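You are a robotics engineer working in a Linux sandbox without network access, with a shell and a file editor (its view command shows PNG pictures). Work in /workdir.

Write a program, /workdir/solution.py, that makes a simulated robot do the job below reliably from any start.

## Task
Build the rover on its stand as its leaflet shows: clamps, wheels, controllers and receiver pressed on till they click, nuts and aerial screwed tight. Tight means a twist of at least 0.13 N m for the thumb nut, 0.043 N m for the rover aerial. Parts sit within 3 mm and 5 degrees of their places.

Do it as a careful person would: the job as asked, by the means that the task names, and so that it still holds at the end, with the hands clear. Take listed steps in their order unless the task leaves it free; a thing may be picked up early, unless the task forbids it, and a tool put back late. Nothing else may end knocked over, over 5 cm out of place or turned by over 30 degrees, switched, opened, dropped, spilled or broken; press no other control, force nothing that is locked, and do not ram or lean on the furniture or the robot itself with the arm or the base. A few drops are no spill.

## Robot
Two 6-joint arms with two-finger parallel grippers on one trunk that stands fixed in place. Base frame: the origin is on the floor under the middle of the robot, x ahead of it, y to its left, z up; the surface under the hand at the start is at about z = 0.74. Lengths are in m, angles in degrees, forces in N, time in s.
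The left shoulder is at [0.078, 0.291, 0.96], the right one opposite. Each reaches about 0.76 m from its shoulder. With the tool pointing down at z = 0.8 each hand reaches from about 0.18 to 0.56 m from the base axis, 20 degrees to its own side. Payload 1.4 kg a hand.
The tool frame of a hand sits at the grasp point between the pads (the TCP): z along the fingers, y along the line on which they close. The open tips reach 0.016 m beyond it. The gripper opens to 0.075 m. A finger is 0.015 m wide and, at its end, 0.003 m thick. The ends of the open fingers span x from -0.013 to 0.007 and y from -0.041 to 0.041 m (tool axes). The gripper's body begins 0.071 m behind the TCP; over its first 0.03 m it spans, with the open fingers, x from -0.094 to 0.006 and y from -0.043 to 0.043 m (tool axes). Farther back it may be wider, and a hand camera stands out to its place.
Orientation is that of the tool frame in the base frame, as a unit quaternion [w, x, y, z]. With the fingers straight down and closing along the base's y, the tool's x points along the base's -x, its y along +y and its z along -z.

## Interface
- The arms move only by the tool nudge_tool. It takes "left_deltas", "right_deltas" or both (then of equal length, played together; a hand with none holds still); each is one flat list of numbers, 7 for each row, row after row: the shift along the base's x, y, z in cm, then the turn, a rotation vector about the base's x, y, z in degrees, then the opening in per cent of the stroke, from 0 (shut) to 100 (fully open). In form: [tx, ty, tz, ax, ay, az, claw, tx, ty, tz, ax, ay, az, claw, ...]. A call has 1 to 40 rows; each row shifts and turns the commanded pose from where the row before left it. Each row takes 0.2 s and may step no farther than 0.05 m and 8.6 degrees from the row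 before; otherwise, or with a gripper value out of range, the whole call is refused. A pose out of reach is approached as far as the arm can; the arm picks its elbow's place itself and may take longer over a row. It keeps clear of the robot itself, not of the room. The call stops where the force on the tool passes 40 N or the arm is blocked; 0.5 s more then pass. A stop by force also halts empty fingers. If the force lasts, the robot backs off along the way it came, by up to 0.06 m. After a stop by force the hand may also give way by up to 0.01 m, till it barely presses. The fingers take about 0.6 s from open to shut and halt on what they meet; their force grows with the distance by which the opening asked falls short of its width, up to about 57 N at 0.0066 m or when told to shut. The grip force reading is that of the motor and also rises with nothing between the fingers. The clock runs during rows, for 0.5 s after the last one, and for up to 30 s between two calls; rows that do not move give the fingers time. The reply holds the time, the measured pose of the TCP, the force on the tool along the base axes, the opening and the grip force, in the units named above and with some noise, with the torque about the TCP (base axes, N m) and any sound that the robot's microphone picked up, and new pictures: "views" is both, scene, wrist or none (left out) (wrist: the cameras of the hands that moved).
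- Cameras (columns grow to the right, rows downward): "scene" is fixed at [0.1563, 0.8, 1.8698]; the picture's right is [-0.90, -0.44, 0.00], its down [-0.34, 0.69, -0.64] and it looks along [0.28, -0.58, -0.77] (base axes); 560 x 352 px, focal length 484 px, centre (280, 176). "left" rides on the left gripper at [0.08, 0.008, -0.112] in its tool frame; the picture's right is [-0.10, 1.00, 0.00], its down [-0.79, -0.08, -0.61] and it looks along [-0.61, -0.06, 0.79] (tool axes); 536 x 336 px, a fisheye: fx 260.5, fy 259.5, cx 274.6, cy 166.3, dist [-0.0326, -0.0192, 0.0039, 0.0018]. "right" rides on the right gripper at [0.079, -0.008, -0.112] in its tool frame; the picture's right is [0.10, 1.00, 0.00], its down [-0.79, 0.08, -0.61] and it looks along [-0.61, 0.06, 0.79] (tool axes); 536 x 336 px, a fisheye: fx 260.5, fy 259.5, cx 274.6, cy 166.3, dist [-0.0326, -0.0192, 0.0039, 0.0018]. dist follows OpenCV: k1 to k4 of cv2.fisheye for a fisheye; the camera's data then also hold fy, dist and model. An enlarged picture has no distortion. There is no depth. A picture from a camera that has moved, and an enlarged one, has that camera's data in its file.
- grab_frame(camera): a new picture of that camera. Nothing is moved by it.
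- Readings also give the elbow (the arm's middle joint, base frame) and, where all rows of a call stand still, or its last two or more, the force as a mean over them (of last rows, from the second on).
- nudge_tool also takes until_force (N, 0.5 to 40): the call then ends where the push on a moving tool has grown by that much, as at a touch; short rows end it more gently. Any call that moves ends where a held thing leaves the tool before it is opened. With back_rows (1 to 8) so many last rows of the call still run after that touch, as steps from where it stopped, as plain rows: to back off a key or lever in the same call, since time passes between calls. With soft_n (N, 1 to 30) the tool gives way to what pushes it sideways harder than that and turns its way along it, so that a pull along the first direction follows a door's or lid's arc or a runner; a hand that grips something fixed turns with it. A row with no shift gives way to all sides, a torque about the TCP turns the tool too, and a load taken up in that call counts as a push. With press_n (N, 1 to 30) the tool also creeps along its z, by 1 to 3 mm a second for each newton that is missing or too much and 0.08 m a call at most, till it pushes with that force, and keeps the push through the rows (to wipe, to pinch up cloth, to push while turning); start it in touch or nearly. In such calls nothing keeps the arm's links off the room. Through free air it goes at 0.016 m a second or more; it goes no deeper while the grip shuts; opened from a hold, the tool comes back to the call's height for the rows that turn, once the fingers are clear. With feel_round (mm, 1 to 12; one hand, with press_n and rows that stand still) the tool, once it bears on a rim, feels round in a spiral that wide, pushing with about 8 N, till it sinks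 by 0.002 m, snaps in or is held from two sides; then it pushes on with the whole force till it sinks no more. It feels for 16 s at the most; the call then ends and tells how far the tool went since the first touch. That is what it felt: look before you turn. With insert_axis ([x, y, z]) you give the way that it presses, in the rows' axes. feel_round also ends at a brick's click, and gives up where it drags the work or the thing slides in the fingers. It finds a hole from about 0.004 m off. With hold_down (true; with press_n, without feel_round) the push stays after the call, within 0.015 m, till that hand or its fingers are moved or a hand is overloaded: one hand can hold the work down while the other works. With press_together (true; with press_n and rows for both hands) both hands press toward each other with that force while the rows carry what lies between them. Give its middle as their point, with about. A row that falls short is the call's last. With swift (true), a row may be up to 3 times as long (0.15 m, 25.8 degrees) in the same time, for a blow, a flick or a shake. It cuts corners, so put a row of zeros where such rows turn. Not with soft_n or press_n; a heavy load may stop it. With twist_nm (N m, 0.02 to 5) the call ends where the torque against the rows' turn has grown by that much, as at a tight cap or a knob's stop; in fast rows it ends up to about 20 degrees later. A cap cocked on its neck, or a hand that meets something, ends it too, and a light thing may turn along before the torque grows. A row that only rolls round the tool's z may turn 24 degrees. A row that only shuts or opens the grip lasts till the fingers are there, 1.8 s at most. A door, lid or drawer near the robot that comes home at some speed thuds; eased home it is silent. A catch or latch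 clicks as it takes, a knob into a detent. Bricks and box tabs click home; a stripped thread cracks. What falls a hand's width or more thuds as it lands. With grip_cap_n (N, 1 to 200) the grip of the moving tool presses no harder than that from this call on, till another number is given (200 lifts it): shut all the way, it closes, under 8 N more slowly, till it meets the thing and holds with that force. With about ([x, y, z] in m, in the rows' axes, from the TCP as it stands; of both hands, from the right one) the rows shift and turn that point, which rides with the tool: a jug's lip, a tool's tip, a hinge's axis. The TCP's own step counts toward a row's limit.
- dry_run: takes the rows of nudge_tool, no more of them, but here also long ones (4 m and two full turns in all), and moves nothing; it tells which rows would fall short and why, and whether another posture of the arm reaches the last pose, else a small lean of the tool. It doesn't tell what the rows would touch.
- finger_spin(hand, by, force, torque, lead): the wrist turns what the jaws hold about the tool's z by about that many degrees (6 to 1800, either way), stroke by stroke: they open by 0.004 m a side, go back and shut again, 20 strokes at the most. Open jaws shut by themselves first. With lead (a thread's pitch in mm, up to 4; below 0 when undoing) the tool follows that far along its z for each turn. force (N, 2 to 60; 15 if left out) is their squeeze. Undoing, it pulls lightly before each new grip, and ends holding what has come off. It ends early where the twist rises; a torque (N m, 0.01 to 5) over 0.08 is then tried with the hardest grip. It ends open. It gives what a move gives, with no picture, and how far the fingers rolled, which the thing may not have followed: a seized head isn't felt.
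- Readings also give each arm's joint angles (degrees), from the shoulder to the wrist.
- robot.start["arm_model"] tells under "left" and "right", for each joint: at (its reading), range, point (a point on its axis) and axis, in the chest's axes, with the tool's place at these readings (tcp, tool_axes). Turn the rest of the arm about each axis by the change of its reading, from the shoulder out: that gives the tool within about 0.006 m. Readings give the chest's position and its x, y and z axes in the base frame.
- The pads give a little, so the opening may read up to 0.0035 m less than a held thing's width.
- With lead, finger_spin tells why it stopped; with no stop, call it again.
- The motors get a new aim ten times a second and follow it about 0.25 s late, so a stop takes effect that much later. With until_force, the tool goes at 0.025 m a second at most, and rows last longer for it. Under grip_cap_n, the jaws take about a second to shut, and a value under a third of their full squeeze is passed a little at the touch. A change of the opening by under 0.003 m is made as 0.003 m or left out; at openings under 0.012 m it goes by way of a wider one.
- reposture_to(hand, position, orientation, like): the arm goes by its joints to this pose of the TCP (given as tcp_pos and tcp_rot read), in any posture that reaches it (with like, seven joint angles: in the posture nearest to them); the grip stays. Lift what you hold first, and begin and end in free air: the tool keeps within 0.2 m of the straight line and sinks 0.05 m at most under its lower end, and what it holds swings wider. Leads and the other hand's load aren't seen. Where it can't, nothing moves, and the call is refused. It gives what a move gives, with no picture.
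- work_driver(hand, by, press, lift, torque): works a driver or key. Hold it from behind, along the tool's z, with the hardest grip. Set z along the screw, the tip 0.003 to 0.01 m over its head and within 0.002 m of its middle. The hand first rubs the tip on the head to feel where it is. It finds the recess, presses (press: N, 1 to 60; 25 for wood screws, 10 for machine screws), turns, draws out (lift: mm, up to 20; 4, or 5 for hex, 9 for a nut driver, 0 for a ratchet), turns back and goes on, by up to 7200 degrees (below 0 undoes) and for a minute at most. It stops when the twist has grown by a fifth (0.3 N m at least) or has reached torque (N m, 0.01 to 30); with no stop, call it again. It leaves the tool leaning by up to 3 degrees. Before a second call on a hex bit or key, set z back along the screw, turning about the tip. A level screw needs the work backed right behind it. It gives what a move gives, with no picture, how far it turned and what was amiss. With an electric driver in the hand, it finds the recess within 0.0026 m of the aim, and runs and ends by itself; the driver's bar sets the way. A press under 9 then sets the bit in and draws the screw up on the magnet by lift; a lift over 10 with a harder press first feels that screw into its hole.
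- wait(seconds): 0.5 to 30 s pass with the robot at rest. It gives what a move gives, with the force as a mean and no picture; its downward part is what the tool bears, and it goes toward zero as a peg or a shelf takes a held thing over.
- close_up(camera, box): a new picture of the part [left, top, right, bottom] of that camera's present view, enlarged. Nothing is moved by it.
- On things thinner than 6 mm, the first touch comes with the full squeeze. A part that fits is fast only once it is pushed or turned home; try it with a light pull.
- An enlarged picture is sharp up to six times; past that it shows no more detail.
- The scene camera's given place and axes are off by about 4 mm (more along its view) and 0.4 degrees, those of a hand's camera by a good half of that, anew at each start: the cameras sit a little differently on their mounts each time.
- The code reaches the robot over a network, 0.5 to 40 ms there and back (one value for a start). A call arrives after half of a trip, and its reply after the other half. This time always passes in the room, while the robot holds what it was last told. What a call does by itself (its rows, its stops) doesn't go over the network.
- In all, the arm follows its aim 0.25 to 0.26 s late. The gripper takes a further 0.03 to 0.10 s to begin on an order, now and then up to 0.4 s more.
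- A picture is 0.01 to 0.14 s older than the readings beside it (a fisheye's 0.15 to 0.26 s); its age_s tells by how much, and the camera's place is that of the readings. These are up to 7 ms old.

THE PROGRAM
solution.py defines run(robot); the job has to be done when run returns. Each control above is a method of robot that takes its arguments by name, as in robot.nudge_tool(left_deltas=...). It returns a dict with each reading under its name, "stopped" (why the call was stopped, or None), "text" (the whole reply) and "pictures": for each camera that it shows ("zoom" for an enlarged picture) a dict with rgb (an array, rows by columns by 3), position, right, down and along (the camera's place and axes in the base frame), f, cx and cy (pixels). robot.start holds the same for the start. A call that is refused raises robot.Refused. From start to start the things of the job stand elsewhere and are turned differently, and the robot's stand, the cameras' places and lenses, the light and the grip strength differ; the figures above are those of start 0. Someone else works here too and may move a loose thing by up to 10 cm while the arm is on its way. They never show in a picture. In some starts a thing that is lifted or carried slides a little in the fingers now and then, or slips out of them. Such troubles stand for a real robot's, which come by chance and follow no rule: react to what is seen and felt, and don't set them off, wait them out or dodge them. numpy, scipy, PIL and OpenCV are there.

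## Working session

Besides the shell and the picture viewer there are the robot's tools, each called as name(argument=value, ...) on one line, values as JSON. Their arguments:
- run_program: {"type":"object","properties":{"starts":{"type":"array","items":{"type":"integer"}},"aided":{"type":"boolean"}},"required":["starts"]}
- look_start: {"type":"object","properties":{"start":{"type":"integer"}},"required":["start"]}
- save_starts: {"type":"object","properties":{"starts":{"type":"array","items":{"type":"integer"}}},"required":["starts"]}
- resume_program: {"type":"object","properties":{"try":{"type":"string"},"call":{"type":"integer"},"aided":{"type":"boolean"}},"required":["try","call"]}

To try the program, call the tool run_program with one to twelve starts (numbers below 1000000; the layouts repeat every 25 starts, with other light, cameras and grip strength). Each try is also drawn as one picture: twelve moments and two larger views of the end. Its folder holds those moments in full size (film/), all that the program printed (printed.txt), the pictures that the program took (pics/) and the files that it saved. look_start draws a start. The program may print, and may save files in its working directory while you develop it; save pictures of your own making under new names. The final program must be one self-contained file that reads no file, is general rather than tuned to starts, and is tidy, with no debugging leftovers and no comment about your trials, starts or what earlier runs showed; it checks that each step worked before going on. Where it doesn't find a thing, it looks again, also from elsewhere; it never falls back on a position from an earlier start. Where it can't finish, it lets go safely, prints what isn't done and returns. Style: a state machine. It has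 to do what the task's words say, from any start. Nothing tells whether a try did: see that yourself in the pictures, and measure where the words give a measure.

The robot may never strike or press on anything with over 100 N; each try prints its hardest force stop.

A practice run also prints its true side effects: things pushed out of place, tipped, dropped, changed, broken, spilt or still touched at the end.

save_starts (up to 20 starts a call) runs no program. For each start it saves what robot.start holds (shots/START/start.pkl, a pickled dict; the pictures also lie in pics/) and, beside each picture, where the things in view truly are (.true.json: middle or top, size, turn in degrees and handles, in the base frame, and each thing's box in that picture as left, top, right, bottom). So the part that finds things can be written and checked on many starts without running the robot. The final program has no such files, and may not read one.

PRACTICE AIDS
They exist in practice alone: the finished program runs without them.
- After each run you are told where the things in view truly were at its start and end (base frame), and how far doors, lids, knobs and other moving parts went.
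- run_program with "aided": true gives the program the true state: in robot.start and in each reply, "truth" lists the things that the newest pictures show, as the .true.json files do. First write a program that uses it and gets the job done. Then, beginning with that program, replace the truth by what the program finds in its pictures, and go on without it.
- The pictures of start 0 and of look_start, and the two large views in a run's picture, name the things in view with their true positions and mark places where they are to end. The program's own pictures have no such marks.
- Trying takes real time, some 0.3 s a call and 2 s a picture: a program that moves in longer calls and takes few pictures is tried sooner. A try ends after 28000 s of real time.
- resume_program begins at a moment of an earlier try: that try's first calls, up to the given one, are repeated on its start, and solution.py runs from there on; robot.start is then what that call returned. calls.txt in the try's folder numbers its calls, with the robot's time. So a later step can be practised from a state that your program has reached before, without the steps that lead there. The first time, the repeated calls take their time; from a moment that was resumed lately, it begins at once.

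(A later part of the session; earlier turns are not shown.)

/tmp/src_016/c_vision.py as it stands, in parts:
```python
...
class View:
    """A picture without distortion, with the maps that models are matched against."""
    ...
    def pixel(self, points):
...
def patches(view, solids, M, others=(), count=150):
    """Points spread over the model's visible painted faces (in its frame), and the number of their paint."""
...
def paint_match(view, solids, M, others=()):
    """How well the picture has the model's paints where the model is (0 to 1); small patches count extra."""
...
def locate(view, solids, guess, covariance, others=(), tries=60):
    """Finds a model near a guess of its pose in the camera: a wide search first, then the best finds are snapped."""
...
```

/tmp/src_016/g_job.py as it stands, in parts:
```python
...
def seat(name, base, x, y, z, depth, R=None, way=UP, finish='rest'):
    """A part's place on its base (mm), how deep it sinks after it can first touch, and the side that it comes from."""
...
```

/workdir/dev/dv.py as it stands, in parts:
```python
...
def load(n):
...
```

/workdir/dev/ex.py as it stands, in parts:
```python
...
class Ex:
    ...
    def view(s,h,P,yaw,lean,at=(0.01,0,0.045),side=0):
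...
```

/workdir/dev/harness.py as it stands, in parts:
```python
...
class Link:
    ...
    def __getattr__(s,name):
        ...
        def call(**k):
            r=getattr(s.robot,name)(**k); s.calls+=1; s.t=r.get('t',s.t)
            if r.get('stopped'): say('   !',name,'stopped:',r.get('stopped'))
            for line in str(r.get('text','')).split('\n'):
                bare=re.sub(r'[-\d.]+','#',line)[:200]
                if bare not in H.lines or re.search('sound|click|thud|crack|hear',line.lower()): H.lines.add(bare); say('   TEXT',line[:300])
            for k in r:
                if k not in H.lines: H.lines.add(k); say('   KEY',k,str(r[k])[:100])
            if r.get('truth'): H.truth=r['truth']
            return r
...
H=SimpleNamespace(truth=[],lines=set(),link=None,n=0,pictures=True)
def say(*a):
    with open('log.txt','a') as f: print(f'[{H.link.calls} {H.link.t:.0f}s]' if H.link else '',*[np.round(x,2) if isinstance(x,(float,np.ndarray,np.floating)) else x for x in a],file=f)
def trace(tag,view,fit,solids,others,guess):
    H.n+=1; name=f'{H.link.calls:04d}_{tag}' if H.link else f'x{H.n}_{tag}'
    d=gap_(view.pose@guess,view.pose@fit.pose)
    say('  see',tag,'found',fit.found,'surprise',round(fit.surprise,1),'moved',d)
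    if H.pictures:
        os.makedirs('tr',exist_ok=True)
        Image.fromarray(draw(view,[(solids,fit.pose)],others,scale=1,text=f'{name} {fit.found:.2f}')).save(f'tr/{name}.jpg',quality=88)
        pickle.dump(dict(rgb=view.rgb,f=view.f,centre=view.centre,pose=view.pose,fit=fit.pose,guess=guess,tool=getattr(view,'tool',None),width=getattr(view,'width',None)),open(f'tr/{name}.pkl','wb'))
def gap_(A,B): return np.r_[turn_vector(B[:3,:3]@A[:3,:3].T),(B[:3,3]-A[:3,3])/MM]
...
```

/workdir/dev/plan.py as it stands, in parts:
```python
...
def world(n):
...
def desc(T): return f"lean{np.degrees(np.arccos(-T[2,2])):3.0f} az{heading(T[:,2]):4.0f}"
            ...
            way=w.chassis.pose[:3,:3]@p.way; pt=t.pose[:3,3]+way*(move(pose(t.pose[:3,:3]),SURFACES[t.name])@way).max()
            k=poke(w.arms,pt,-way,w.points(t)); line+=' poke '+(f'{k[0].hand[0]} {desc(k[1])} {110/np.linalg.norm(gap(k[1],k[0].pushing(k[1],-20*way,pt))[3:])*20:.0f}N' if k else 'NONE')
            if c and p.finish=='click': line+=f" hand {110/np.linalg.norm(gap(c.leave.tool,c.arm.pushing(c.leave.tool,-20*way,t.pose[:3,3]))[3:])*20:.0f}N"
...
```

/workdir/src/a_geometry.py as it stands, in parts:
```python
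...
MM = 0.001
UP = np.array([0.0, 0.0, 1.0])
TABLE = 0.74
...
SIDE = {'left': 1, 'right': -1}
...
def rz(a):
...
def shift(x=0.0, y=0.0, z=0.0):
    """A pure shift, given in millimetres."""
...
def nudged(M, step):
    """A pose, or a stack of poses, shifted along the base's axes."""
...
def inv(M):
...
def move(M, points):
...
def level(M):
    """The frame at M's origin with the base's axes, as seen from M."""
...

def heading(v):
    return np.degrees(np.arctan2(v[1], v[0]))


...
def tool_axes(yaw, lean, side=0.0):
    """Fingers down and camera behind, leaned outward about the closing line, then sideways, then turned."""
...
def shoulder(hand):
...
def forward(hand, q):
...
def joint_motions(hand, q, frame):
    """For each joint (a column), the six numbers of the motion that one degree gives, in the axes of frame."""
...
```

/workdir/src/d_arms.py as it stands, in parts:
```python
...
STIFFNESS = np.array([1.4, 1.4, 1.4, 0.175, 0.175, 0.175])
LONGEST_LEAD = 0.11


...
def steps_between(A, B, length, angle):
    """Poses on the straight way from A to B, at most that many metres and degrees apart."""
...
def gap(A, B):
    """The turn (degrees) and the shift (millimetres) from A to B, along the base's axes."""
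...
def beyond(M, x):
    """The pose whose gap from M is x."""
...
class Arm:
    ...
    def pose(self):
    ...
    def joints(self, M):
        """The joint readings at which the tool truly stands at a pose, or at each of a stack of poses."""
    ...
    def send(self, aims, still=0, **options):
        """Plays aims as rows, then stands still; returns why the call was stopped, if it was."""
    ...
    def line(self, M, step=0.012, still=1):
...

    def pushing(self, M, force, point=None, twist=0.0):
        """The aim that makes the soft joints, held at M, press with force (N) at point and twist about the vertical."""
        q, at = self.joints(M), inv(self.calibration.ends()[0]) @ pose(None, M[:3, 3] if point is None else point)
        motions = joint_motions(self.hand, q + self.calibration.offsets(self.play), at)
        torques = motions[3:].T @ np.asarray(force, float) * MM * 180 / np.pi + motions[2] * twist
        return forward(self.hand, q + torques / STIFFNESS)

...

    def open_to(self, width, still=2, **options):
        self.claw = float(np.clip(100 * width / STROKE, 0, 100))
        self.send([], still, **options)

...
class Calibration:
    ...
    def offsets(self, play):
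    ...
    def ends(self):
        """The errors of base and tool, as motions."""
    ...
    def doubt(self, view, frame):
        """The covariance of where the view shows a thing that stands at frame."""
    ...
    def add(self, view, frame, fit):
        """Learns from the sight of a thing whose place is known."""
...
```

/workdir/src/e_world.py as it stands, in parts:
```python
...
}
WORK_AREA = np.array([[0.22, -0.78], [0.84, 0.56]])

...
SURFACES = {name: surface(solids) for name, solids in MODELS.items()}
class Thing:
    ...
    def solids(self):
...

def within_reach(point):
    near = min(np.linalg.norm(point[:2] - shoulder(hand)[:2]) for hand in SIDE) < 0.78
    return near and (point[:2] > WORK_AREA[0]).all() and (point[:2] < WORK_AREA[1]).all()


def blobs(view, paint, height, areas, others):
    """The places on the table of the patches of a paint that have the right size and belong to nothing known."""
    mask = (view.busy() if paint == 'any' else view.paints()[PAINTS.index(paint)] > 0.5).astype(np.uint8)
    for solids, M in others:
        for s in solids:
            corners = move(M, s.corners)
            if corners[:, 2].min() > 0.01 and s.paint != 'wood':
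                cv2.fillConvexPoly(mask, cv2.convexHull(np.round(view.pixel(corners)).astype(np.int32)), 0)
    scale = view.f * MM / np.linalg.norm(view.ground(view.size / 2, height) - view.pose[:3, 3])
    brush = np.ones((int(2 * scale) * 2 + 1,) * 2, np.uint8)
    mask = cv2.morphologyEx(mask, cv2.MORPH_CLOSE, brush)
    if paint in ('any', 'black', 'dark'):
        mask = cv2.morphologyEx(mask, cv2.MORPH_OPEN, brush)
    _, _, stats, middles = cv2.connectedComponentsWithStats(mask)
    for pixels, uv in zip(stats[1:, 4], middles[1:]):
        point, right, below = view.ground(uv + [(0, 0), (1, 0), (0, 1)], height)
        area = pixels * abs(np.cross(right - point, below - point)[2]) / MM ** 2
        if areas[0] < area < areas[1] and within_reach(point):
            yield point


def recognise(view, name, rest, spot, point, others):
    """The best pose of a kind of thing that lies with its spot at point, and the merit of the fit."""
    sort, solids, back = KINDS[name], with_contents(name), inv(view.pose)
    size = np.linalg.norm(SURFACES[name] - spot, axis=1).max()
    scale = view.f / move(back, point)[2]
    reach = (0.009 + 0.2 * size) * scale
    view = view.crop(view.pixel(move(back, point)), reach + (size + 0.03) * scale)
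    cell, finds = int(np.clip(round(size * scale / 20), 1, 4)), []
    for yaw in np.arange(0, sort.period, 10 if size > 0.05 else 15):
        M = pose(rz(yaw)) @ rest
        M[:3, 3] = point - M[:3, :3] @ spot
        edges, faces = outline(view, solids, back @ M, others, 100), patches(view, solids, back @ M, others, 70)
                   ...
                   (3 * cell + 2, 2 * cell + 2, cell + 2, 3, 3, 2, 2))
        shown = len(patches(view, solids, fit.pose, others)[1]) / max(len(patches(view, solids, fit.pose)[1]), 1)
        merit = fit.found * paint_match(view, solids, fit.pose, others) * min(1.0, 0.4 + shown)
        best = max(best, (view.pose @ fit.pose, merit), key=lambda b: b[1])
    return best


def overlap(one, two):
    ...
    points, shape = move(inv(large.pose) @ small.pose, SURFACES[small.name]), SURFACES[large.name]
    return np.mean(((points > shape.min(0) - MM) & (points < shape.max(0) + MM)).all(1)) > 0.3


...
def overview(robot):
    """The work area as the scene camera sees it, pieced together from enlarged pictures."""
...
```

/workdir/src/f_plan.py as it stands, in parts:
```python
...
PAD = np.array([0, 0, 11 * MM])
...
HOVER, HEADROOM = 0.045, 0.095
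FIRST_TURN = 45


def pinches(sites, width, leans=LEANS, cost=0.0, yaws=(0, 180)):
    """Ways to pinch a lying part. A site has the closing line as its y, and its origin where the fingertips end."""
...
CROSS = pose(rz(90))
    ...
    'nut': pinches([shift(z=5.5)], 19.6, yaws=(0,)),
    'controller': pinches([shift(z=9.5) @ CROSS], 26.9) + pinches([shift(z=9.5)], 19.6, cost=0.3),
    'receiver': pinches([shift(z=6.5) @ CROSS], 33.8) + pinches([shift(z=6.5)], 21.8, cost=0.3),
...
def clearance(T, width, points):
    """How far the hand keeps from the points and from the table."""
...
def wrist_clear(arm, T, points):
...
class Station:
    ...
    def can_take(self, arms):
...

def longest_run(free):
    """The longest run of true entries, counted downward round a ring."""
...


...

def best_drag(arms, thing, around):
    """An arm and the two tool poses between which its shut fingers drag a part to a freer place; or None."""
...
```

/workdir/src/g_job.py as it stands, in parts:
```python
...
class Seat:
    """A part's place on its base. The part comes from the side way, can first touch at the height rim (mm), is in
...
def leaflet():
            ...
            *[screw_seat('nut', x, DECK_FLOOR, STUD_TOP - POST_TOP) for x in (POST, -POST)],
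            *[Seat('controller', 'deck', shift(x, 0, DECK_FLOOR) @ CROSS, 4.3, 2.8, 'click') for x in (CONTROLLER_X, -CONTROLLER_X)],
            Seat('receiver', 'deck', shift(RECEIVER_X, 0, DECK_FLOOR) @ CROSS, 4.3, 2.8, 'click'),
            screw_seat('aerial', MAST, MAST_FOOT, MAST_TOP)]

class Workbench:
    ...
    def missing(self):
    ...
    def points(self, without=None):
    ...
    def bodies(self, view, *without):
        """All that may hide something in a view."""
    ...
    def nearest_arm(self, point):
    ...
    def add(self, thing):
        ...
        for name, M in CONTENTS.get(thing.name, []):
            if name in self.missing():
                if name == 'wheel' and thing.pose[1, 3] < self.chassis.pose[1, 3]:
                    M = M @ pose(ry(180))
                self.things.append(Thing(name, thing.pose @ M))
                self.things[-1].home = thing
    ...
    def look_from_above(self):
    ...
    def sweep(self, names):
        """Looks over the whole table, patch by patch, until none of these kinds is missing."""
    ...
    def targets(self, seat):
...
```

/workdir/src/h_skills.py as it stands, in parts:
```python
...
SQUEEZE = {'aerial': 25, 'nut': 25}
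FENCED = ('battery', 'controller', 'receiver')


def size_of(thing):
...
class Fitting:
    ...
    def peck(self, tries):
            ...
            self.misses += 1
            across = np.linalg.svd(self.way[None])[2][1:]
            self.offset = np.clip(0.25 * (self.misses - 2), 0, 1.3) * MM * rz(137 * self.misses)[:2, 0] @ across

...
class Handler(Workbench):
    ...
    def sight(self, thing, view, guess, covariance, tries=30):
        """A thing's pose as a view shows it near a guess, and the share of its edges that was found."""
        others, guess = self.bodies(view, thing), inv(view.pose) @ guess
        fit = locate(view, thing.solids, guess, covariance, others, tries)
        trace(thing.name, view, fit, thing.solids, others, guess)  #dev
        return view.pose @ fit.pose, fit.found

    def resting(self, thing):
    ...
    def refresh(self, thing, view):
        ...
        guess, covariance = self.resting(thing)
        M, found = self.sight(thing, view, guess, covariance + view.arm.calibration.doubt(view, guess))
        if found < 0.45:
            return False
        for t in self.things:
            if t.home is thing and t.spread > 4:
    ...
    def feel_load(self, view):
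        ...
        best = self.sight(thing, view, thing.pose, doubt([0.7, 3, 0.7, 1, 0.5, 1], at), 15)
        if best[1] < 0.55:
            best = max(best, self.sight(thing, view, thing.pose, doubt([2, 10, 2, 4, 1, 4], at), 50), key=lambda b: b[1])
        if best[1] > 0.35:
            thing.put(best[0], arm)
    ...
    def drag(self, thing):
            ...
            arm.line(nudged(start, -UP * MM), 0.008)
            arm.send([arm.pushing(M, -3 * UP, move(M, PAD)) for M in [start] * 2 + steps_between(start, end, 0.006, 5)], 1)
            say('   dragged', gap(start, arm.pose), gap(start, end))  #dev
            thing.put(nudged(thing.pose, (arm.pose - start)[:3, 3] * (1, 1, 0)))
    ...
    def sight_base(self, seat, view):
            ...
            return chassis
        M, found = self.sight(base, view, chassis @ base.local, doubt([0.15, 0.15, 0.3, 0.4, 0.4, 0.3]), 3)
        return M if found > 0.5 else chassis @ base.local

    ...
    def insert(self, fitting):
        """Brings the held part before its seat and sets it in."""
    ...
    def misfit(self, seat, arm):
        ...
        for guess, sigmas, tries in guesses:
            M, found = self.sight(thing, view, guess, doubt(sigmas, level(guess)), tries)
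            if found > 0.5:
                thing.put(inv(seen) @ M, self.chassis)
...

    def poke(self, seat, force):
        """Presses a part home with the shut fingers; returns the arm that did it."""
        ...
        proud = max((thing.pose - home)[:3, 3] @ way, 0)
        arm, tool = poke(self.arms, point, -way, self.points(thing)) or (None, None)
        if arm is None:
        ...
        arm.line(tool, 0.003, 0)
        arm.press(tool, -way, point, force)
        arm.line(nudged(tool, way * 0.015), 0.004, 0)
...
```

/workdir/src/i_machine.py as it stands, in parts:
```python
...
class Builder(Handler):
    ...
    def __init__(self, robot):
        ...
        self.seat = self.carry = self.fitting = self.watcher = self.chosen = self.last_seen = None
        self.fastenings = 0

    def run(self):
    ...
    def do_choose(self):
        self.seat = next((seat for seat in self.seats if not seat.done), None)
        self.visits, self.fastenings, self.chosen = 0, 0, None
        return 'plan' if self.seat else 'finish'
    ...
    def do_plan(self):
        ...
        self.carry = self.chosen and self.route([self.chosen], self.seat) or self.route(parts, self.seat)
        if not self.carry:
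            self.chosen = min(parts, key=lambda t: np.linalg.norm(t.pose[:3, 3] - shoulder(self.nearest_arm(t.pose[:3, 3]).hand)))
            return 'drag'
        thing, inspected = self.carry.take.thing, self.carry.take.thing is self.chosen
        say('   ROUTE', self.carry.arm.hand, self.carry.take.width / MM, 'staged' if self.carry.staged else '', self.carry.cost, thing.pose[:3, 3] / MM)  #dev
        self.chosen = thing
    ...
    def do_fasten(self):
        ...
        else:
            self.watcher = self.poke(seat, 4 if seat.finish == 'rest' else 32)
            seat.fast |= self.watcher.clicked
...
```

```bash
cd /workdir; python - <<'E'
def sub(f,a,b,n=1):
    s=open(f).read(); assert s.count(a)>=1,(f,a); assert n is None or s.count(a)==n,(f,a,s.count(a)); open(f,'w').write(s.replace(a,b))
f='src/d_arms.py'
sub(f,"LONGEST_LEAD = 0.11\n","MOST_LAG = 18.5\nPRESSES = (5, 10, 14, 17, 20, 23, 26, 29, 32)\nSLANTS = np.array([r * rz(a)[:2, 0] for r in np.arange(0, 0.56, 0.025) for a in range(0, 360, 15)])\n")
s=open(f).read(); i=s.index("    def pushing("); j=s.index("    def open_to(")
s=s[:i]+'''    def motions(self, M, point):
        """How each joint moves a point on the tool, which stands at M."""
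        at = inv(self.calibration.ends()[0]) @ pose(None, point)
        return joint_motions(self.hand, self.joints(M) + self.calibration.offsets(self.play), at)

    def pushing(self, M, force, point, twist=0.0):
        """The aim that makes the soft joints, held at M, press with force (N) at point and twist about the vertical."""
        motions = self.motions(M, point)
        torques = motions[3:].T @ np.asarray(force, float) * MM * 180 / np.pi + motions[2] * twist
        return forward(self.hand, self.joints(M) + torques / STIFFNESS)

    def straightest(self, M, push, point, force):
        """A force with that part along push, slanted no more than is needed to keep the tool's lag behind its aim
        under the angle at which the arm counts as blocked; or None."""
        motions = self.motions(M, point)
        lag = motions[:3] / STIFFNESS @ motions[3:].T * MM * 180 / np.pi
        forces = force * (push + SLANTS @ square_to(push))
        fine = (np.linalg.norm(forces @ lag.T, axis=1) < MOST_LAG) & (np.linalg.norm(forces, axis=1) < 35)
        return forces[fine.argmax()] if fine.any() else None

    def lean_on(self, M, force, point, steps=2, still=1):
        """Leans, held at the tool pose M, with a force at a point."""
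        way = gap(self.aim, self.pushing(M, force, point))
        return self.send([beyond(self.aim, way * k / steps) for k in range(1, steps + 1)], still)

    def press(self, M, push, point, forces=PRESSES):
        """Presses at a point along the direction push, ever harder, until something clicks or the arm can do no more."""
        for force in (self.straightest(M, push, point, f) for f in forces):
            if force is None or self.clicked or np.linalg.norm(np.cross(gap(M, self.pose)[3:], push)) > 7:
                break
            stopped = self.lean_on(M, force, point)
            say('     press', force, gap(M, self.pose), self.force)  #dev
            if stopped:
                break
        self.lean_on(M, 0.5 * push, point, steps=5)

'''+s[j:]
open(f,'w').write(s)
sub('src/a_geometry.py','''def heading(v):''','''def square_to(v):
    """Two unit vectors at right angles to v and to each other."""
    return np.linalg.svd(v[None])[2][1:]


def heading(v):''')
f='src/e_world.py'
sub(f,"WORK_AREA = np.array([[0.22,","WORK_AREA = np.array([[0.26,")
sub(f,"""                cv2.fillConvexPoly(mask, cv2.convexHull(np.round(view.pixel(corners)).astype(np.int32)), 0)
""","""                cv2.fillConvexPoly(mask, cv2.convexHull(np.round(view.pixel(corners)).astype(np.int32)), 0)
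""")
sub(f,"((points > shape.min(0) - MM) & (points < shape.max(0) + MM)).all(1)) > 0.3","((points > shape.min(0) - MM) & (points < shape.max(0) + MM)).all(1)) > 0.12")
sub(f,"""        shown = len(patches(view, solids, fit.pose, others)[1]) / max(len(patches(view, solids, fit.pose)[1]), 1)
        merit = fit.found * paint_match(view, solids, fit.pose, others) * min(1.0, 0.4 + shown)
        best = max(best, (view.pose @ fit.pose, merit), key=lambda b: b[1])
""","""        best = max(best, (view.pose @ fit.pose, likelihood(view, solids, fit, others)), key=lambda b: b[1])
""")
sub(f,"def recognise(view,",'''def likelihood(view, solids, fit, others):
    """How surely a fit shows the thing (0 to 1), going by its edges, its paints and how much of it is in sight."""
    shown = len(patches(view, solids, fit.pose, others)[1]) / max(len(patches(view, solids, fit.pose)[1]), 1)
    return fit.found * paint_match(view, solids, fit.pose, others) * min(1.0, 0.3 + 1.4 * shown)


def recognise(view,''')
f='src/f_plan.py'
s=open(f).read(); i=s.index("def poke("); j=s.index("def longest_run(")
s=s[:i]+'''POKES = np.array([pose(tool_axes(yaw, lean) @ rz(roll))
                  for yaw, lean, roll in itertools.product(range(-90, 91, 15), range(0, 81, 10), (0, -90, 90))])
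FINGERTIP = np.array([(x, y, 16) for x in (-5.6, 6) for y in (-2.8, 2.8)]) * MM


def pokes(arms, point, push, around, force):
    """The arms and poses in which shut fingers can press on a point along the direction push, best first."""
    tools = POKES[POKES[:, :3, 2] @ push > 0.3]
    tips = FINGERTIP @ tools[:, :3, :3].transpose(0, 2, 1)
    touching = (tips @ push > (tips @ push).max(1, keepdims=True) - 0.5 * MM)[..., None]
    tools = nudged(tools, point - (tips * touching).sum(1) / touching.sum(1))
    found = []
    for arm in arms:
        rooms = np.minimum(arm.room(tools), arm.room(nudged(tools, -0.025 * push)))
        for T, room in zip(tools[rooms > 2], rooms[rooms > 2]):
            pushed = arm.straightest(T, push, point, force)
            slant = 1.0 if pushed is None else np.linalg.norm(np.cross(pushed, push)) / force
            found.append((1.5 * np.exp(-room / 8) + 1 - T[:3, 2] @ push + 0.3 * abs(T[2, 1]) + 3 * slant, arm, T))
    for _, arm, T in sorted(found, key=lambda f: f[0]):
        if all(clearance(nudged(T, -d * push), 0.0, around) > 2.5 * MM for d in (0, 0.012, 0.025)) and wrist_clear(arm, T, around):
            yield arm, T


'''+s[j:]
i=s.index("def best_drag(")
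s=s[:i]+'''def depth_in(points, shape):
    """How far each of the points lies inside the outline that a shape has from above."""
    hull = cv2.convexHull((shape[:, :2] / MM).astype(np.float32))
    return np.array([cv2.pointPolygonTest(hull, (float(x), float(y)), True) for x, y in points[:, :2] / MM]) * MM


def best_drag(arms, thing, around):
    """An arm and the two tool poses between which its shut fingers drag a part to a freer place; or None.
    They bear on it so far back that the table's friction cannot tip it over."""
    shape = move(thing.pose, SURFACES[thing.name])
    middle, others = shape.mean(0), cKDTree(around[:, :2])
    spots = middle + np.array(list(itertools.product(range(-45, 46, 3), range(-45, 46, 3), [0]))) * MM
    body = max(thing.solids, key=lambda s: np.ptp(s.corners, axis=0).prod() * len(s.corners) ** -0.5)
    spots = spots[depth_in(spots, move(thing.pose, body.corners)) > 2.5 * MM]
    spots[:, 2] = [shape[np.linalg.norm((shape - spot)[:, :2], axis=1) < 6 * MM, 2].max(initial=TABLE) for spot in spots]
    now, ways = others.query(shape[:, :2])[0].min(), []
    for angle, length in itertools.product(range(0, 360, 15), (0.03, 0.06, 0.09, 0.12)):
        way = rz(angle)[:, 0] * length
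        room = [others.query(shape[::3, :2] + k * way[:2])[0].min() for k in np.linspace(0, 1, 10)[1:]]
        if min(room) > min(now, 5 * MM) and within_reach(middle + 1.2 * way):
            ways.append((max(stretch(middle + way) - 0.6, 0) * 30 - min(room[-1], 0.03) * 30 + 3 * length, way))
    for _, way in sorted(ways, key=lambda w: w[0])[:12]:
        firm = depth_in(spots + FRICTION * (spots[:, 2:] - TABLE) * way / np.linalg.norm(way), shape[shape[:, 2] < TABLE + 0.008])
        costs = [stretch(spot) + 0.5 * np.linalg.norm(spot - middle) - 5 * min(f, 4 * MM) for spot, f in zip(spots, firm)]
        for k in [k for k in np.argsort(costs) if firm[k] > 0][:2]:
            for arm, T in itertools.islice(pokes(arms, spots[k], -UP, around, 2), 4):
                if arm.room(nudged(T, way)) > 2 and all(clearance(nudged(T, k * way), 0.0, around) > MM for k in (0.3, 0.6, 1)):
                    return arm, T, nudged(T, way)
    return None
'''
s=s.replace("FIRST_TURN = 45\n","FIRST_TURN = 45\nFRICTION = 1.05\n")
open(f,'w').write(s)
sub('src/e_world.py',"""def within_reach(point):
    near = min(np.linalg.norm(point[:2] - shoulder(hand)[:2]) for hand in SIDE) < 0.78
    return near and""",'''def stretch(point):
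    """How far a point lies from the nearer shoulder, as seen from above."""
    return min(np.linalg.norm(point[:2] - shoulder(hand)[:2]) for hand in SIDE)


def within_reach(point):
    return stretch(point) < 0.8 and''')
f='src/g_job.py'
sub(f,"Seat('controller', 'deck', shift(x, 0, DECK_FLOOR) @ CROSS, 4.3, 2.8, 'click')","Seat('controller', 'deck', shift(x, 0, DECK_FLOOR + 1) @ CROSS, 3.3, 2.3, 'click')")
sub(f,"Seat('receiver', 'deck', shift(RECEIVER_X, 0, DECK_FLOOR) @ CROSS, 4.3, 2.8, 'click')","Seat('receiver', 'deck', shift(RECEIVER_X, 0, DECK_FLOOR + 1) @ CROSS, 3.3, 2.3, 'click')")
sub('src/f_plan.py',"pinches([shift(z=9.5) @ CROSS], 26.9) + pinches([shift(z=9.5)], 19.6, cost=0.3)","pinches([shift(z=10.3) @ CROSS], 26.9) + pinches([shift(z=10.3)], 19.6, cost=0.3)")
f='src/h_skills.py'
sub(f,"""            across = np.linalg.svd(self.way[None])[2][1:]
            self.offset = np.clip(0.25 * (self.misses - 2), 0, 1.3) * MM * rz(137 * self.misses)[:2, 0] @ across""","""            self.offset = np.clip(0.25 * (self.misses - 2), 0, 1.3) * MM * rz(137 * self.misses)[:2, 0] @ square_to(self.way)""")
sub(f,"FENCED = ('battery', 'controller', 'receiver')\n","FENCED = ('battery', 'controller', 'receiver')\nALIKE_BOTH_WAYS = ('clamp', 'deck', 'receiver')\n")
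sub(f,'''        """A thing's pose as a view shows it near a guess, and the share of its edges that was found."""
        others, guess = self.bodies(view, thing), inv(view.pose) @ guess
        fit = locate(view, thing.solids, guess, covariance, others, tries)
        trace(thing.name, view, fit, thing.solids, others, guess)  #dev
        return view.pose @ fit.pose, fit.found
''','''        """A thing's pose as a view shows it near a guess, and how sure that is."""
        others, guess = self.bodies(view, thing), inv(view.pose) @ guess
        fit = locate(view, thing.solids, guess, covariance, others, tries)
        trace(thing.name, view, fit, thing.solids, others, guess, likelihood(view, thing.solids, fit, others))  #dev
        return view.pose @ fit.pose, likelihood(view, thing.solids, fit, others)
''')
sub(f,"""        M, found = self.sight(thing, view, guess, covariance + view.arm.calibration.doubt(view, guess))
        if found < 0.45:
            return False
""","""        M, sure = self.sight(thing, view, guess, covariance + view.arm.calibration.doubt(view, guess))
        if thing.name in ALIKE_BOTH_WAYS and thing.spread > 3:
            middle = move(M, thing.solids[0].centre)
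            turned = pose(rz(180), middle) @ pose(None, -middle) @ M
            other = self.sight(thing, view, turned, doubt([1, 1, 2, 2, 2, 1.5], level(turned)), 8)
            M, sure = max((M, sure), other, key=lambda seen: seen[1])
        if sure < 0.36:
            return False
""")
sub(f,"""        if best[1] < 0.55:
            best = max(best, self.sight(thing, view, thing.pose, doubt([2, 10, 2, 4, 1, 4], at), 50), key=lambda b: b[1])
        if best[1] > 0.35:""","""        if best[1] < 0.45:
            best = max(best, self.sight(thing, view, thing.pose, doubt([2, 10, 2, 4, 1, 4], at), 50), key=lambda b: b[1])
        if best[1] > 0.25:""")
sub(f,"""        M, found = self.sight(base, view, chassis @ base.local, doubt([0.15, 0.15, 0.3, 0.4, 0.4, 0.3]), 3)
        return M if found > 0.5 else""","""        M, sure = self.sight(base, view, chassis @ base.local, doubt([0.15, 0.15, 0.3, 0.4, 0.4, 0.3]), 3)
        return M if sure > 0.35 else""")
sub(f,"""            M, found = self.sight(thing, view, guess, doubt(sigmas, level(guess)), tries)
            if found > 0.5:""","""            M, sure = self.sight(thing, view, guess, doubt(sigmas, level(guess)), tries)
            if sure > 0.38:""")
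sub(f,"""            arm.send([arm.pushing(M, -3 * UP, move(M, PAD)) for M in [start] * 2 + steps_between(start, end, 0.006, 5)], 1)
""","""            way = (end - start)[:3, 3]
            force = 2.5 * (0.7 * way / np.linalg.norm(way) - UP)
            arm.lean_on(start, -2.5 * UP, move(start, PAD), still=0)
            arm.send([arm.pushing(M, force, move(M, PAD)) for M in steps_between(start, end, 0.006, 5)], 1)
            arm.lean_on(arm.pose, np.zeros(3), move(arm.pose, PAD), still=0)
""")
sub(f,"    def poke(self, seat, force):","    def poke(self, seat, forces):")
sub(f,"arm, tool = poke(self.arms, point, -way, self.points(thing)) or (None, None)","arm, tool = next(pokes(self.arms, point, -way, self.points(thing), min(max(forces), 26)), (None, None))")
sub(f,"arm.press(tool, -way, point, force)","arm.press(tool, -way, point, forces)")
f='src/i_machine.py'
sub(f,"self.poke(seat, 4 if seat.finish == 'rest' else 32)","self.poke(seat, (2, 4) if seat.finish == 'rest' else PRESSES)")
sub(f,"""        if not self.carry:
            self.chosen = min(parts, key=lambda t: np.linalg.norm(t.pose[:3, 3] - shoulder(self.nearest_arm(t.pose[:3, 3]).hand)))
            return 'drag'
""","""        if not self.carry:
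            self.chosen = min(parts, key=lambda t: stretch(t.pose[:3, 3]))
            lying = all(t.rest is not None for t in parts)
            return 'drag' if lying and any(target.can_take(self.arms) for target in self.targets(self.seat)) else 'finish'
""")
sub(f,"""        if name in self.missing():
            self.look_from_above()
        self.sweep([name])
""","""        self.searches += 1
        if self.searches % 2 == 0:
            self.sweep([name])
        if name in self.missing():
            self.look_from_above()
        self.sweep([name])
""")
sub(f,"        self.fastenings = 0\n","        self.fastenings = self.searches = 0\n")
sub(f,"self.visits, self.fastenings, self.chosen = 0, 0, None","self.visits, self.fastenings, self.searches, self.chosen = 0, 0, 0, None")
f='dev/harness.py'
sub(f,"def trace(tag,view,fit,solids,others,guess):","def trace(tag,view,fit,solids,others,guess,sure=0.0):")
sub(f,"'found',fit.found,'surprise'","'found',fit.found,'sure',sure,'surprise'")
sub(f,"""    d=gap_(view.pose@guess""","""    while os.path.exists(f'tr/{name}.jpg'): name=name[:4]+'x'+name[4:]
    d=gap_(view.pose@guess""")
sub(f,"""                if bare not in H.lines or re.search('sound|click|thud|crack|hear',line.lower()): H.lines.add(bare); say('   TEXT',line[:300])
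            for k in r:
                if k not in H.lines: H.lines.add(k); say('   KEY',k,str(r[k])[:100])
""","""                if not re.match('t:|left|right|chest|truth|stopped|# times',bare): say('   TEXT',line[:300])
""")
f='dev/plan.py'
sub(f,"""k=poke(w.arms,pt,-way,w.points(t)); line+=' poke '+(f'{k[0].hand[0]} {desc(k[1])} {110/np.linalg.norm(gap(k[1],k[0].pushing(k[1],-20*way,pt))[3:])*20:.0f}N' if k else 'NONE')""","""k=next(pokes(w.arms,pt,-way,w.points(t),26),None); line+=' poke '+(f'{k[0].hand[0]} {desc(k[1])} {frc(*k,-way,pt)}' if k else 'NONE')""")
sub(f,"""f" hand {110/np.linalg.norm(gap(c.leave.tool,c.arm.pushing(c.leave.tool,-20*way,t.pose[:3,3]))[3:])*20:.0f}N\"""","""' hand '+frc(c.arm,c.leave.tool,-way,t.pose[:3,3])""")
sub(f,"if __name__","""def frc(a,T,push,pt):
    F=[(f,a.straightest(T,push,pt,f)) for f in PRESSES]; F=[(f,np.linalg.norm(np.cross(v,push))/f) for f,v in F if v is not None]
    return f'{max(f for f,s in F if s<0.01)}/{F[-1][0]}N@{F[-1][1]:.2f}'
if __name__""")
E
(python dev/plan.py 2 3 4 > /tmp/p1.txt 2>&1 &) ; python dev/plan.py 8 9 10 > /tmp/p2.txt 2>&1; sleep 5; cat /tmp/p1.txt /tmp/p2.txt | grep -v "^motor"
```

```text
start 2 [589.63 -81.44]
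clamp      5.4s  | l w8 lean 35 az  76 > lean 80 az -36 fit 0.8 poke r lean 40 az  45 10/29N@0.45
clamp      0.5s  | r w8 lean 30 az -44 > lean 83 az -30 fit 0.4 poke r lean 20 az  75 26/32N@0.08
wheel      0.4s  | l w20 lean 50 az  -2 > lean 50 az  -0 fit 1.5 poke l lean 70 az -60 23/32N@0.18 hand 10/10N@0.00
wheel      0.9s  | r w20 lean 35 az   1 > lean 35 az  -0 fit 1.1 poke r lean 70 az  60 23/32N@0.20 hand 10/10N@0.00
wheel      0.3s  | l w20 lean 30 az  -2 > lean 30 az  -0 fit 1.0 poke l lean 80 az -75 32/32N@0.00 hand 10/14N@0.55
wheel      0.6s  | r w20 lean 15 az   0 > lean 15 az  -0 fit 0.8 poke r lean 60 az  75 26/32N@0.08 hand 14/14N@0.00
battery    0.2s  | r w35 lean 35 az -30 > lean 35 az  -0 fit 0.2
deck       2.0s  | r w52 lean 40 az -22 > lean 40 az  -0 fit 4.0
nut        0.6s  | r w20 lean 40 az -87 > lean 40 az  45 fit 0.3 arc r 105 lean 50 az  75
nut        0.1s  | l w20 lean 40 az -51 > lean 40 az -15 fit 0.3 arc r 135 lean 30 az  90
controller 1.0s  | l w20 lean 45 az -44 > lean 45 az-100 stage 0.9 | r w27 lean 35 az -10 > lean 35 az  -0 fit 0.2 poke r lean 30 az  15 14/32N@0.35 hand 14/32N@0.37
controller 0.5s  | r w20 lean 50 az -31 > lean 50 az  90 fit 1.2 poke r lean 30 az  60 17/32N@0.25 hand 17/32N@0.33
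receiver   0.6s  | l w22 lean 50 az -74 > lean 50 az -90 fit 1.6 poke r lean 20 az  75 26/32N@0.08 hand 14/29N@0.45
aerial     1.5s  | l w12 lean 20 az  11 > lean 20 az -75 stage 0.5 | r w12 lean 50 az  60 > lean 50 az  45 fit 0.4 arc r 75 lean 50 az  60
start 3 [543.77  35.81]
clamp     46.7s  | r w8 lean 46 az  83 > lean 45 az -40 stage 3.1 | r w8 lean 35 az -40 > lean 80 az  35 fit 0.9 poke l lean 40 az -60 14/29N@0.40
clamp      1.7s  | l w8 lean  5 az  20 > lean 80 az  -5 fit 0.7 poke l lean 20 az -75 26/32N@0.08
wheel      1.8s  | l w20 lean 30 az  23 > lean 30 az  -0 fit 1.0 poke l lean 40 az -60 17/29N@0.40 hand 10/14N@0.35
wheel      1.1s  | r w20 lean 35 az  -2 > lean 35 az  -0 fit 1.1 poke r lean 70 az  75 32/32N@0.00 hand 10/10N@0.00
wheel      0.5s  | l w20 lean 25 az  23 > lean 25 az  -0 fit 1.0 poke l lean 60 az -90 32/32N@0.00 hand 10/14N@0.25
wheel      0.5s  | r w20 lean 15 az  -1 > lean 15 az  -0 fit 0.9 poke r lean 70 az  75 32/32N@0.00 hand 10/14N@0.25
battery    3.6s  | r w35 lean 35 az  91 > lean 35 az  -0 fit 1.4
deck       0.3s  | r w52 lean 34 az -65 > lean 35 az  -0 fit 0.7
nut        0.8s  | l w20 lean 35 az -97 > lean 35 az  -0 fit 0.2 arc l 120 lean 55 az  30
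nut        0.1s  | r w20 lean 35 az  -4 > lean 35 az  75 fit 0.2 arc l 150 lean 15 az  45
controller 2.4s  | r w27 lean 45 az  55 > lean 45 az  -0 fit 0.3 poke l lean 30 az   0 17/32N@0.30 hand 10/29N@0.48
controller 7.2s  | l w27 lean 45 az-100 > lean 45 az  -0 fit 1.3 poke l lean 20 az -30 20/32N@0.15 hand 10/29N@0.45
receiver   0.5s  | l w34 lean 10 az -12 > lean 10 az  -0 fit 1.2 poke l lean 20 az -75 26/32N@0.08 hand 32/32N@0.00
aerial     1.0s  | l w12 lean 45 az  65 > lean 45 az  -0 fit 0.3 arc l 90 lean 50 az  15
start 4 [553.98  19.26]
clamp      9.5s  | r w8 lean 30 az  87 > lean 79 az  31 fit 1.4 poke l lean 40 az -45 10/29N@0.48
clamp      1.9s  | l w8 lean 40 az  27 > lean 40 az-100 stage 1.0 | r w8 lean 15 az  80 > lean 81 az  15 fit 0.2 poke l lean 20 az -90 26/32N@0.08
wheel      1.1s  | l w20 lean 35 az   3 > lean 35 az   0 fit 1.1 poke l lean 70 az -75 32/32N@0.00 hand 10/14N@0.55
wheel      1.0s  | r w20 lean 35 az  -0 > lean 35 az   0 fit 1.1 poke r lean 70 az  75 32/32N@0.00 hand 10/14N@0.55
wheel      0.7s  | l w20 lean 15 az   4 > lean 15 az   0 fit 0.8 poke l lean 60 az -90 32/32N@0.00 hand 10/14N@0.13
wheel      0.4s  | r w20 lean 15 az   0 > lean 15 az   0 fit 0.9 poke r lean 70 az  75 32/32N@0.00 hand 10/14N@0.20
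battery    0.2s  | l w35 lean 35 az -31 > lean 35 az   0 fit 0.2
deck       0.2s  | r w52 lean 35 az  -7 > lean 35 az   0 fit 0.7
nut        0.5s  | r w20 lean 45 az -61 > lean 45 az  60 fit 0.3 arc l 105 lean 55 az  30
nut        0.3s  | l w20 lean 19 az -82 > lean 20 az -15 fit 0.2 arc l 150 lean 45 az  45
controller 0.3s  | r w27 lean 40 az  29 > lean 40 az   0 fit 0.3 poke l lean 30 az -30 14/32N@0.33 hand 14/29N@0.40
controller 0.3s  | r w27 lean 30 az  14 > lean 30 az   0 fit 0.9 poke l lean 10 az -15 20/32N@0.20 hand 17/32N@0.28
receiver   0.4s  | l w34 lean 30 az  45 > lean 30 az   0 fit 0.8 poke l lean 20 az  15 26/32N@0.08 hand 17/32N@0.23
aerial     0.4s  | l w12 lean 50 az  80 > lean 50 az   0 fit 0.4 arc l 75 lean 50 az  15
start 8 [ 599.51 -111.41]
clamp     17.3s  | r w8 lean 15 az  -7 > lean 15 az  40 stage 1.1 | l w8 lean 35 az  40 > lean 80 az -36 fit 0.8 poke r lean 40 az  45 10/29N@0.45
clamp      0.3s  | r w8 lean  5 az-168 > lean 80 az  -5 fit 0.5 poke r lean 20 az  75 26/32N@0.08
wheel      0.1s  | l w20 lean 55 az   1 > lean 55 az  -0 fit 2.3 poke l lean 80 az -60 23/32N@0.15 hand 10/10N@0.00
wheel      1.0s  | r w20 lean 35 az   3 > lean 35 az  -0 fit 1.1 poke r lean 70 az  60 23/32N@0.23 hand 10/10N@0.00
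wheel      0.3s  | l w20 lean 35 az   1 > lean 35 az  -0 fit 1.1 poke l lean 80 az -75 32/32N@0.00 hand 10/10N@0.00
wheel      0.5s  | r w20 lean 15 az   5 > lean 15 az  -0 fit 0.9 poke r lean 60 az  75 26/32N@0.10 hand 14/14N@0.00
battery    0.4s  | r w35 lean 35 az  -7 > lean 35 az  -0 fit 0.3
deck       4.0s  | r w52 lean 14 az -36 > lean 15 az -60 stage 1.7 | r w52 lean 30 az 120 > lean 30 az  -0 fit 0.6
nut        0.6s  | r w20 lean 40 az -80 > lean 40 az  45 fit 0.3 arc r 105 lean 55 az  75
nut        0.1s  | r w20 lean 30 az  96 > lean 30 az  45 fit 0.3 arc r 135 lean 25 az  90
controller 0.4s  | r w27 lean 35 az  50 > lean 35 az  -0 fit 0.2 poke r lean 30 az  15 14/32N@0.35 hand 14/32N@0.40
controller16.2s  DRAG[734.11 -85.87] NONE poke r lean 30 az -30 20/32N@0.20
receiver   0.8s  | l w34 lean 15 az  54 > lean 15 az -90 stage 0.8 | r w34 lean 30 az  90 > lean 30 az  -0 fit 0.7 poke r lean 20 az -30 26/32N@0.08 hand 17/32N@0.28
aerial     1.6s  | l w12 lean 40 az   6 > lean 40 az -90 stage 0.7 | r w12 lean 50 az  75 > lean 50 az  45 fit 0.4 arc r 75 lean 50 az  60
start 9 [ 600.52 -127.57]
clamp      5.9s  | r w8 lean 35 az  60 > lean 80 az  35 fit 0.9 poke r lean 40 az  45 10/29N@0.45
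clamp      0.3s  | l w8 lean  5 az -93 > lean 80 az   5 fit 0.4 poke r lean 20 az  75 26/32N@0.08
wheel      0.5s  | r w20 lean 50 az  -3 > lean 50 az  -0 fit 1.4 poke l lean 70 az -60 23/32N@0.20 hand 10/10N@0.00
wheel      1.0s  | r w20 lean 35 az  -1 > lean 35 az  -0 fit 1.1 poke r lean 70 az  60 23/32N@0.23 hand 10/10N@0.00
wheel      0.4s  | l w20 lean 40 az  -3 > lean 40 az  -0 fit 1.1 poke l lean 80 az -75 32/32N@0.00 hand 10/10N@0.00
wheel      0.5s  | r w20 lean 15 az  -1 > lean 15 az  -0 fit 0.8 poke r lean 60 az  75 26/32N@0.12 hand 14/14N@0.00
battery   14.2s  DRAG[742.93 -39.71] NONE
deck       0.5s  | r w52 lean 30 az   2 > lean 30 az  -0 fit 0.5
nut        0.7s  | r w20 lean 40 az -45 > lean 40 az  45 fit 0.3 arc r 105 lean 55 az  75
nut        0.2s  | l w20 lean 50 az  58 > lean 50 az -15 fit 0.4 arc r 135 lean 25 az  90
controller 0.2s  | r w27 lean 35 az  18 > lean 35 az  -0 fit 0.2 poke r lean 30 az  15 14/32N@0.33 hand 14/32N@0.40
controller 1.5s  DRAG[735.23  71.36] l lean 50 az -30 [-120.    0.] | l w27 lean 35 az -21 > lean 35 az-110 stage 0.4 | r w27 lean 25 az  70 > lean 25 az  -0 fit 0.2 poke r lean 30 az -30 17/32N@0.23 hand 17/32N@0.23
receiver   1.0s  | l w34 lean 15 az -24 > lean 15 az-110 stage 0.8 | r w34 lean 30 az  70 > lean 30 az  -0 fit 0.7 poke r lean 20 az -30 26/32N@0.08 hand 17/32N@0.28
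aerial     1.5s  | l w12 lean 30 az  -0 > lean 30 az -75 stage 0.6 | r w12 lean 50 az  60 > lean 50 az  45 fit 0.4 arc r 75 lean 50 az  60
start 10 [561.   -65.88]
clamp      5.7s  | l w8 lean 35 az-113 > lean 80 az -35 fit 0.7 poke r lean 40 az  60 14/32N@0.43
clamp      1.5s  | r w8 lean 45 az  59 > lean 45 az  40 stage 2.1 | l w8 lean 15 az  40 > lean 79 az -15 fit 0.2 poke r lean 20 az  75 26/32N@0.08
wheel      0.6s  | l w20 lean 46 az   9 > lean 45 az   1 fit 1.2 poke l lean 80 az -75 32/32N@0.00 hand 10/10N@0.00
wheel      0.8s  | r w20 lean 30 az  -5 > lean 30 az   1 fit 1.1 poke r lean 70 az  60 23/32N@0.20 hand 10/14N@0.30
wheel      0.4s  | l w20 lean 21 az   9 > lean 20 az   1 fit 0.9 poke l lean 70 az -75 32/32N@0.00 hand 10/14N@0.40
wheel      0.3s  | r w20 lean 15 az  -4 > lean 15 az   1 fit 0.8 poke r lean 60 az  90 29/32N@0.03 hand 14/14N@0.00
battery    2.4s  DRAG[773.29 200.53] l lean 50 az -15 [-77.94  45.  ] | l w70 lean 46 az  17 > lean 45 az -70 stage 2.6 | r w35 lean 25 az  20 > lean 25 az   1 fit 0.3
deck       0.3s  | r w52 lean 30 az  11 > lean 30 az   1 fit 0.5
nut        0.4s  | r w20 lean 35 az  31 > lean 35 az  46 fit 0.2 arc r 105 lean 45 az  76
nut        0.1s  | l w20 lean 35 az  75 > lean 35 az -14 fit 0.2 arc r 150 lean 20 az 106
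controller missing
controller missing
receiver   0.6s  | l w34 lean 30 az -20 > lean 30 az   1 fit 0.8 poke r lean 20 az -15 26/32N@0.08 hand 17/32N@0.25
aerial     1.5s  | l w12 lean 15 az  -1 > lean 15 az -75 stage 0.4 | r w12 lean 45 az  75 > lean 45 az  46 fit 0.3 arc r 75 lean 45 az  61
```

```bash
cd /workdir; cat > /tmp/c.py <<'E'
import sys; sys.path.insert(0,'/workdir/dev')
from plan import *
ims=[]
for n in (8,9,10,2):
    rgb,ff,c,P=pickle.load(open(sorted(glob.glob(f'/workdir/runs/*_start{n}/overview.pkl'))[-1],'rb'))
    v=View(rgb,ff,c,P); w=world(n)
    # top-down warp
    xs=np.arange(0.92,0.24,-0.001); ys=np.arange(0.42,-0.5,-0.001); X,Y=np.meshgrid(xs,ys,indexing='ij'); pts=np.stack([X,Y,0*X+0.745],-1)
    uv=v.pixel(move(inv(P),pts)).astype(np.float32); im=cv2.remap(rgb,uv,None,cv2.INTER_LINEAR)
    for s in (0.3,-0.3):
        for r in (680,730): cv2.circle(im,(int((0.42-s)*1000),860),r,(255,0,0),1)
    ims.append(im)
Image.fromarray(np.vstack([np.hstack(ims[:2]),np.hstack(ims[2:])])).save('/tmp/a.png')
E
python /tmp/c.py; cat dev/far.py | head -20
```

```text
from harness import *
for n in range(12):
    T={}
    for f in glob.glob(f'/workdir/shots/{n}/pics/*.true.json'):
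        j=json.load(open(f)); 
        for t in (j if isinstance(j,list) else j.get('things',[])):
            p=t.get('centre') or t.get('top'); T[(t['name'],round(p[0],2),round(p[1],2))]=(p,t.get('yaw'))
    out=[]
    for (name,_,_),(p,turn) in T.items():
        d=min(np.hypot(p[0]-.06,p[1]-s*.3) for s in (1,-1))
        if d>0.64: out.append(f"{name}({p[0]*1000:.0f},{p[1]*1000:.0f}) {d*1000:.0f} y{turn}")
    print(n,len(T),'; '.join(out))
```

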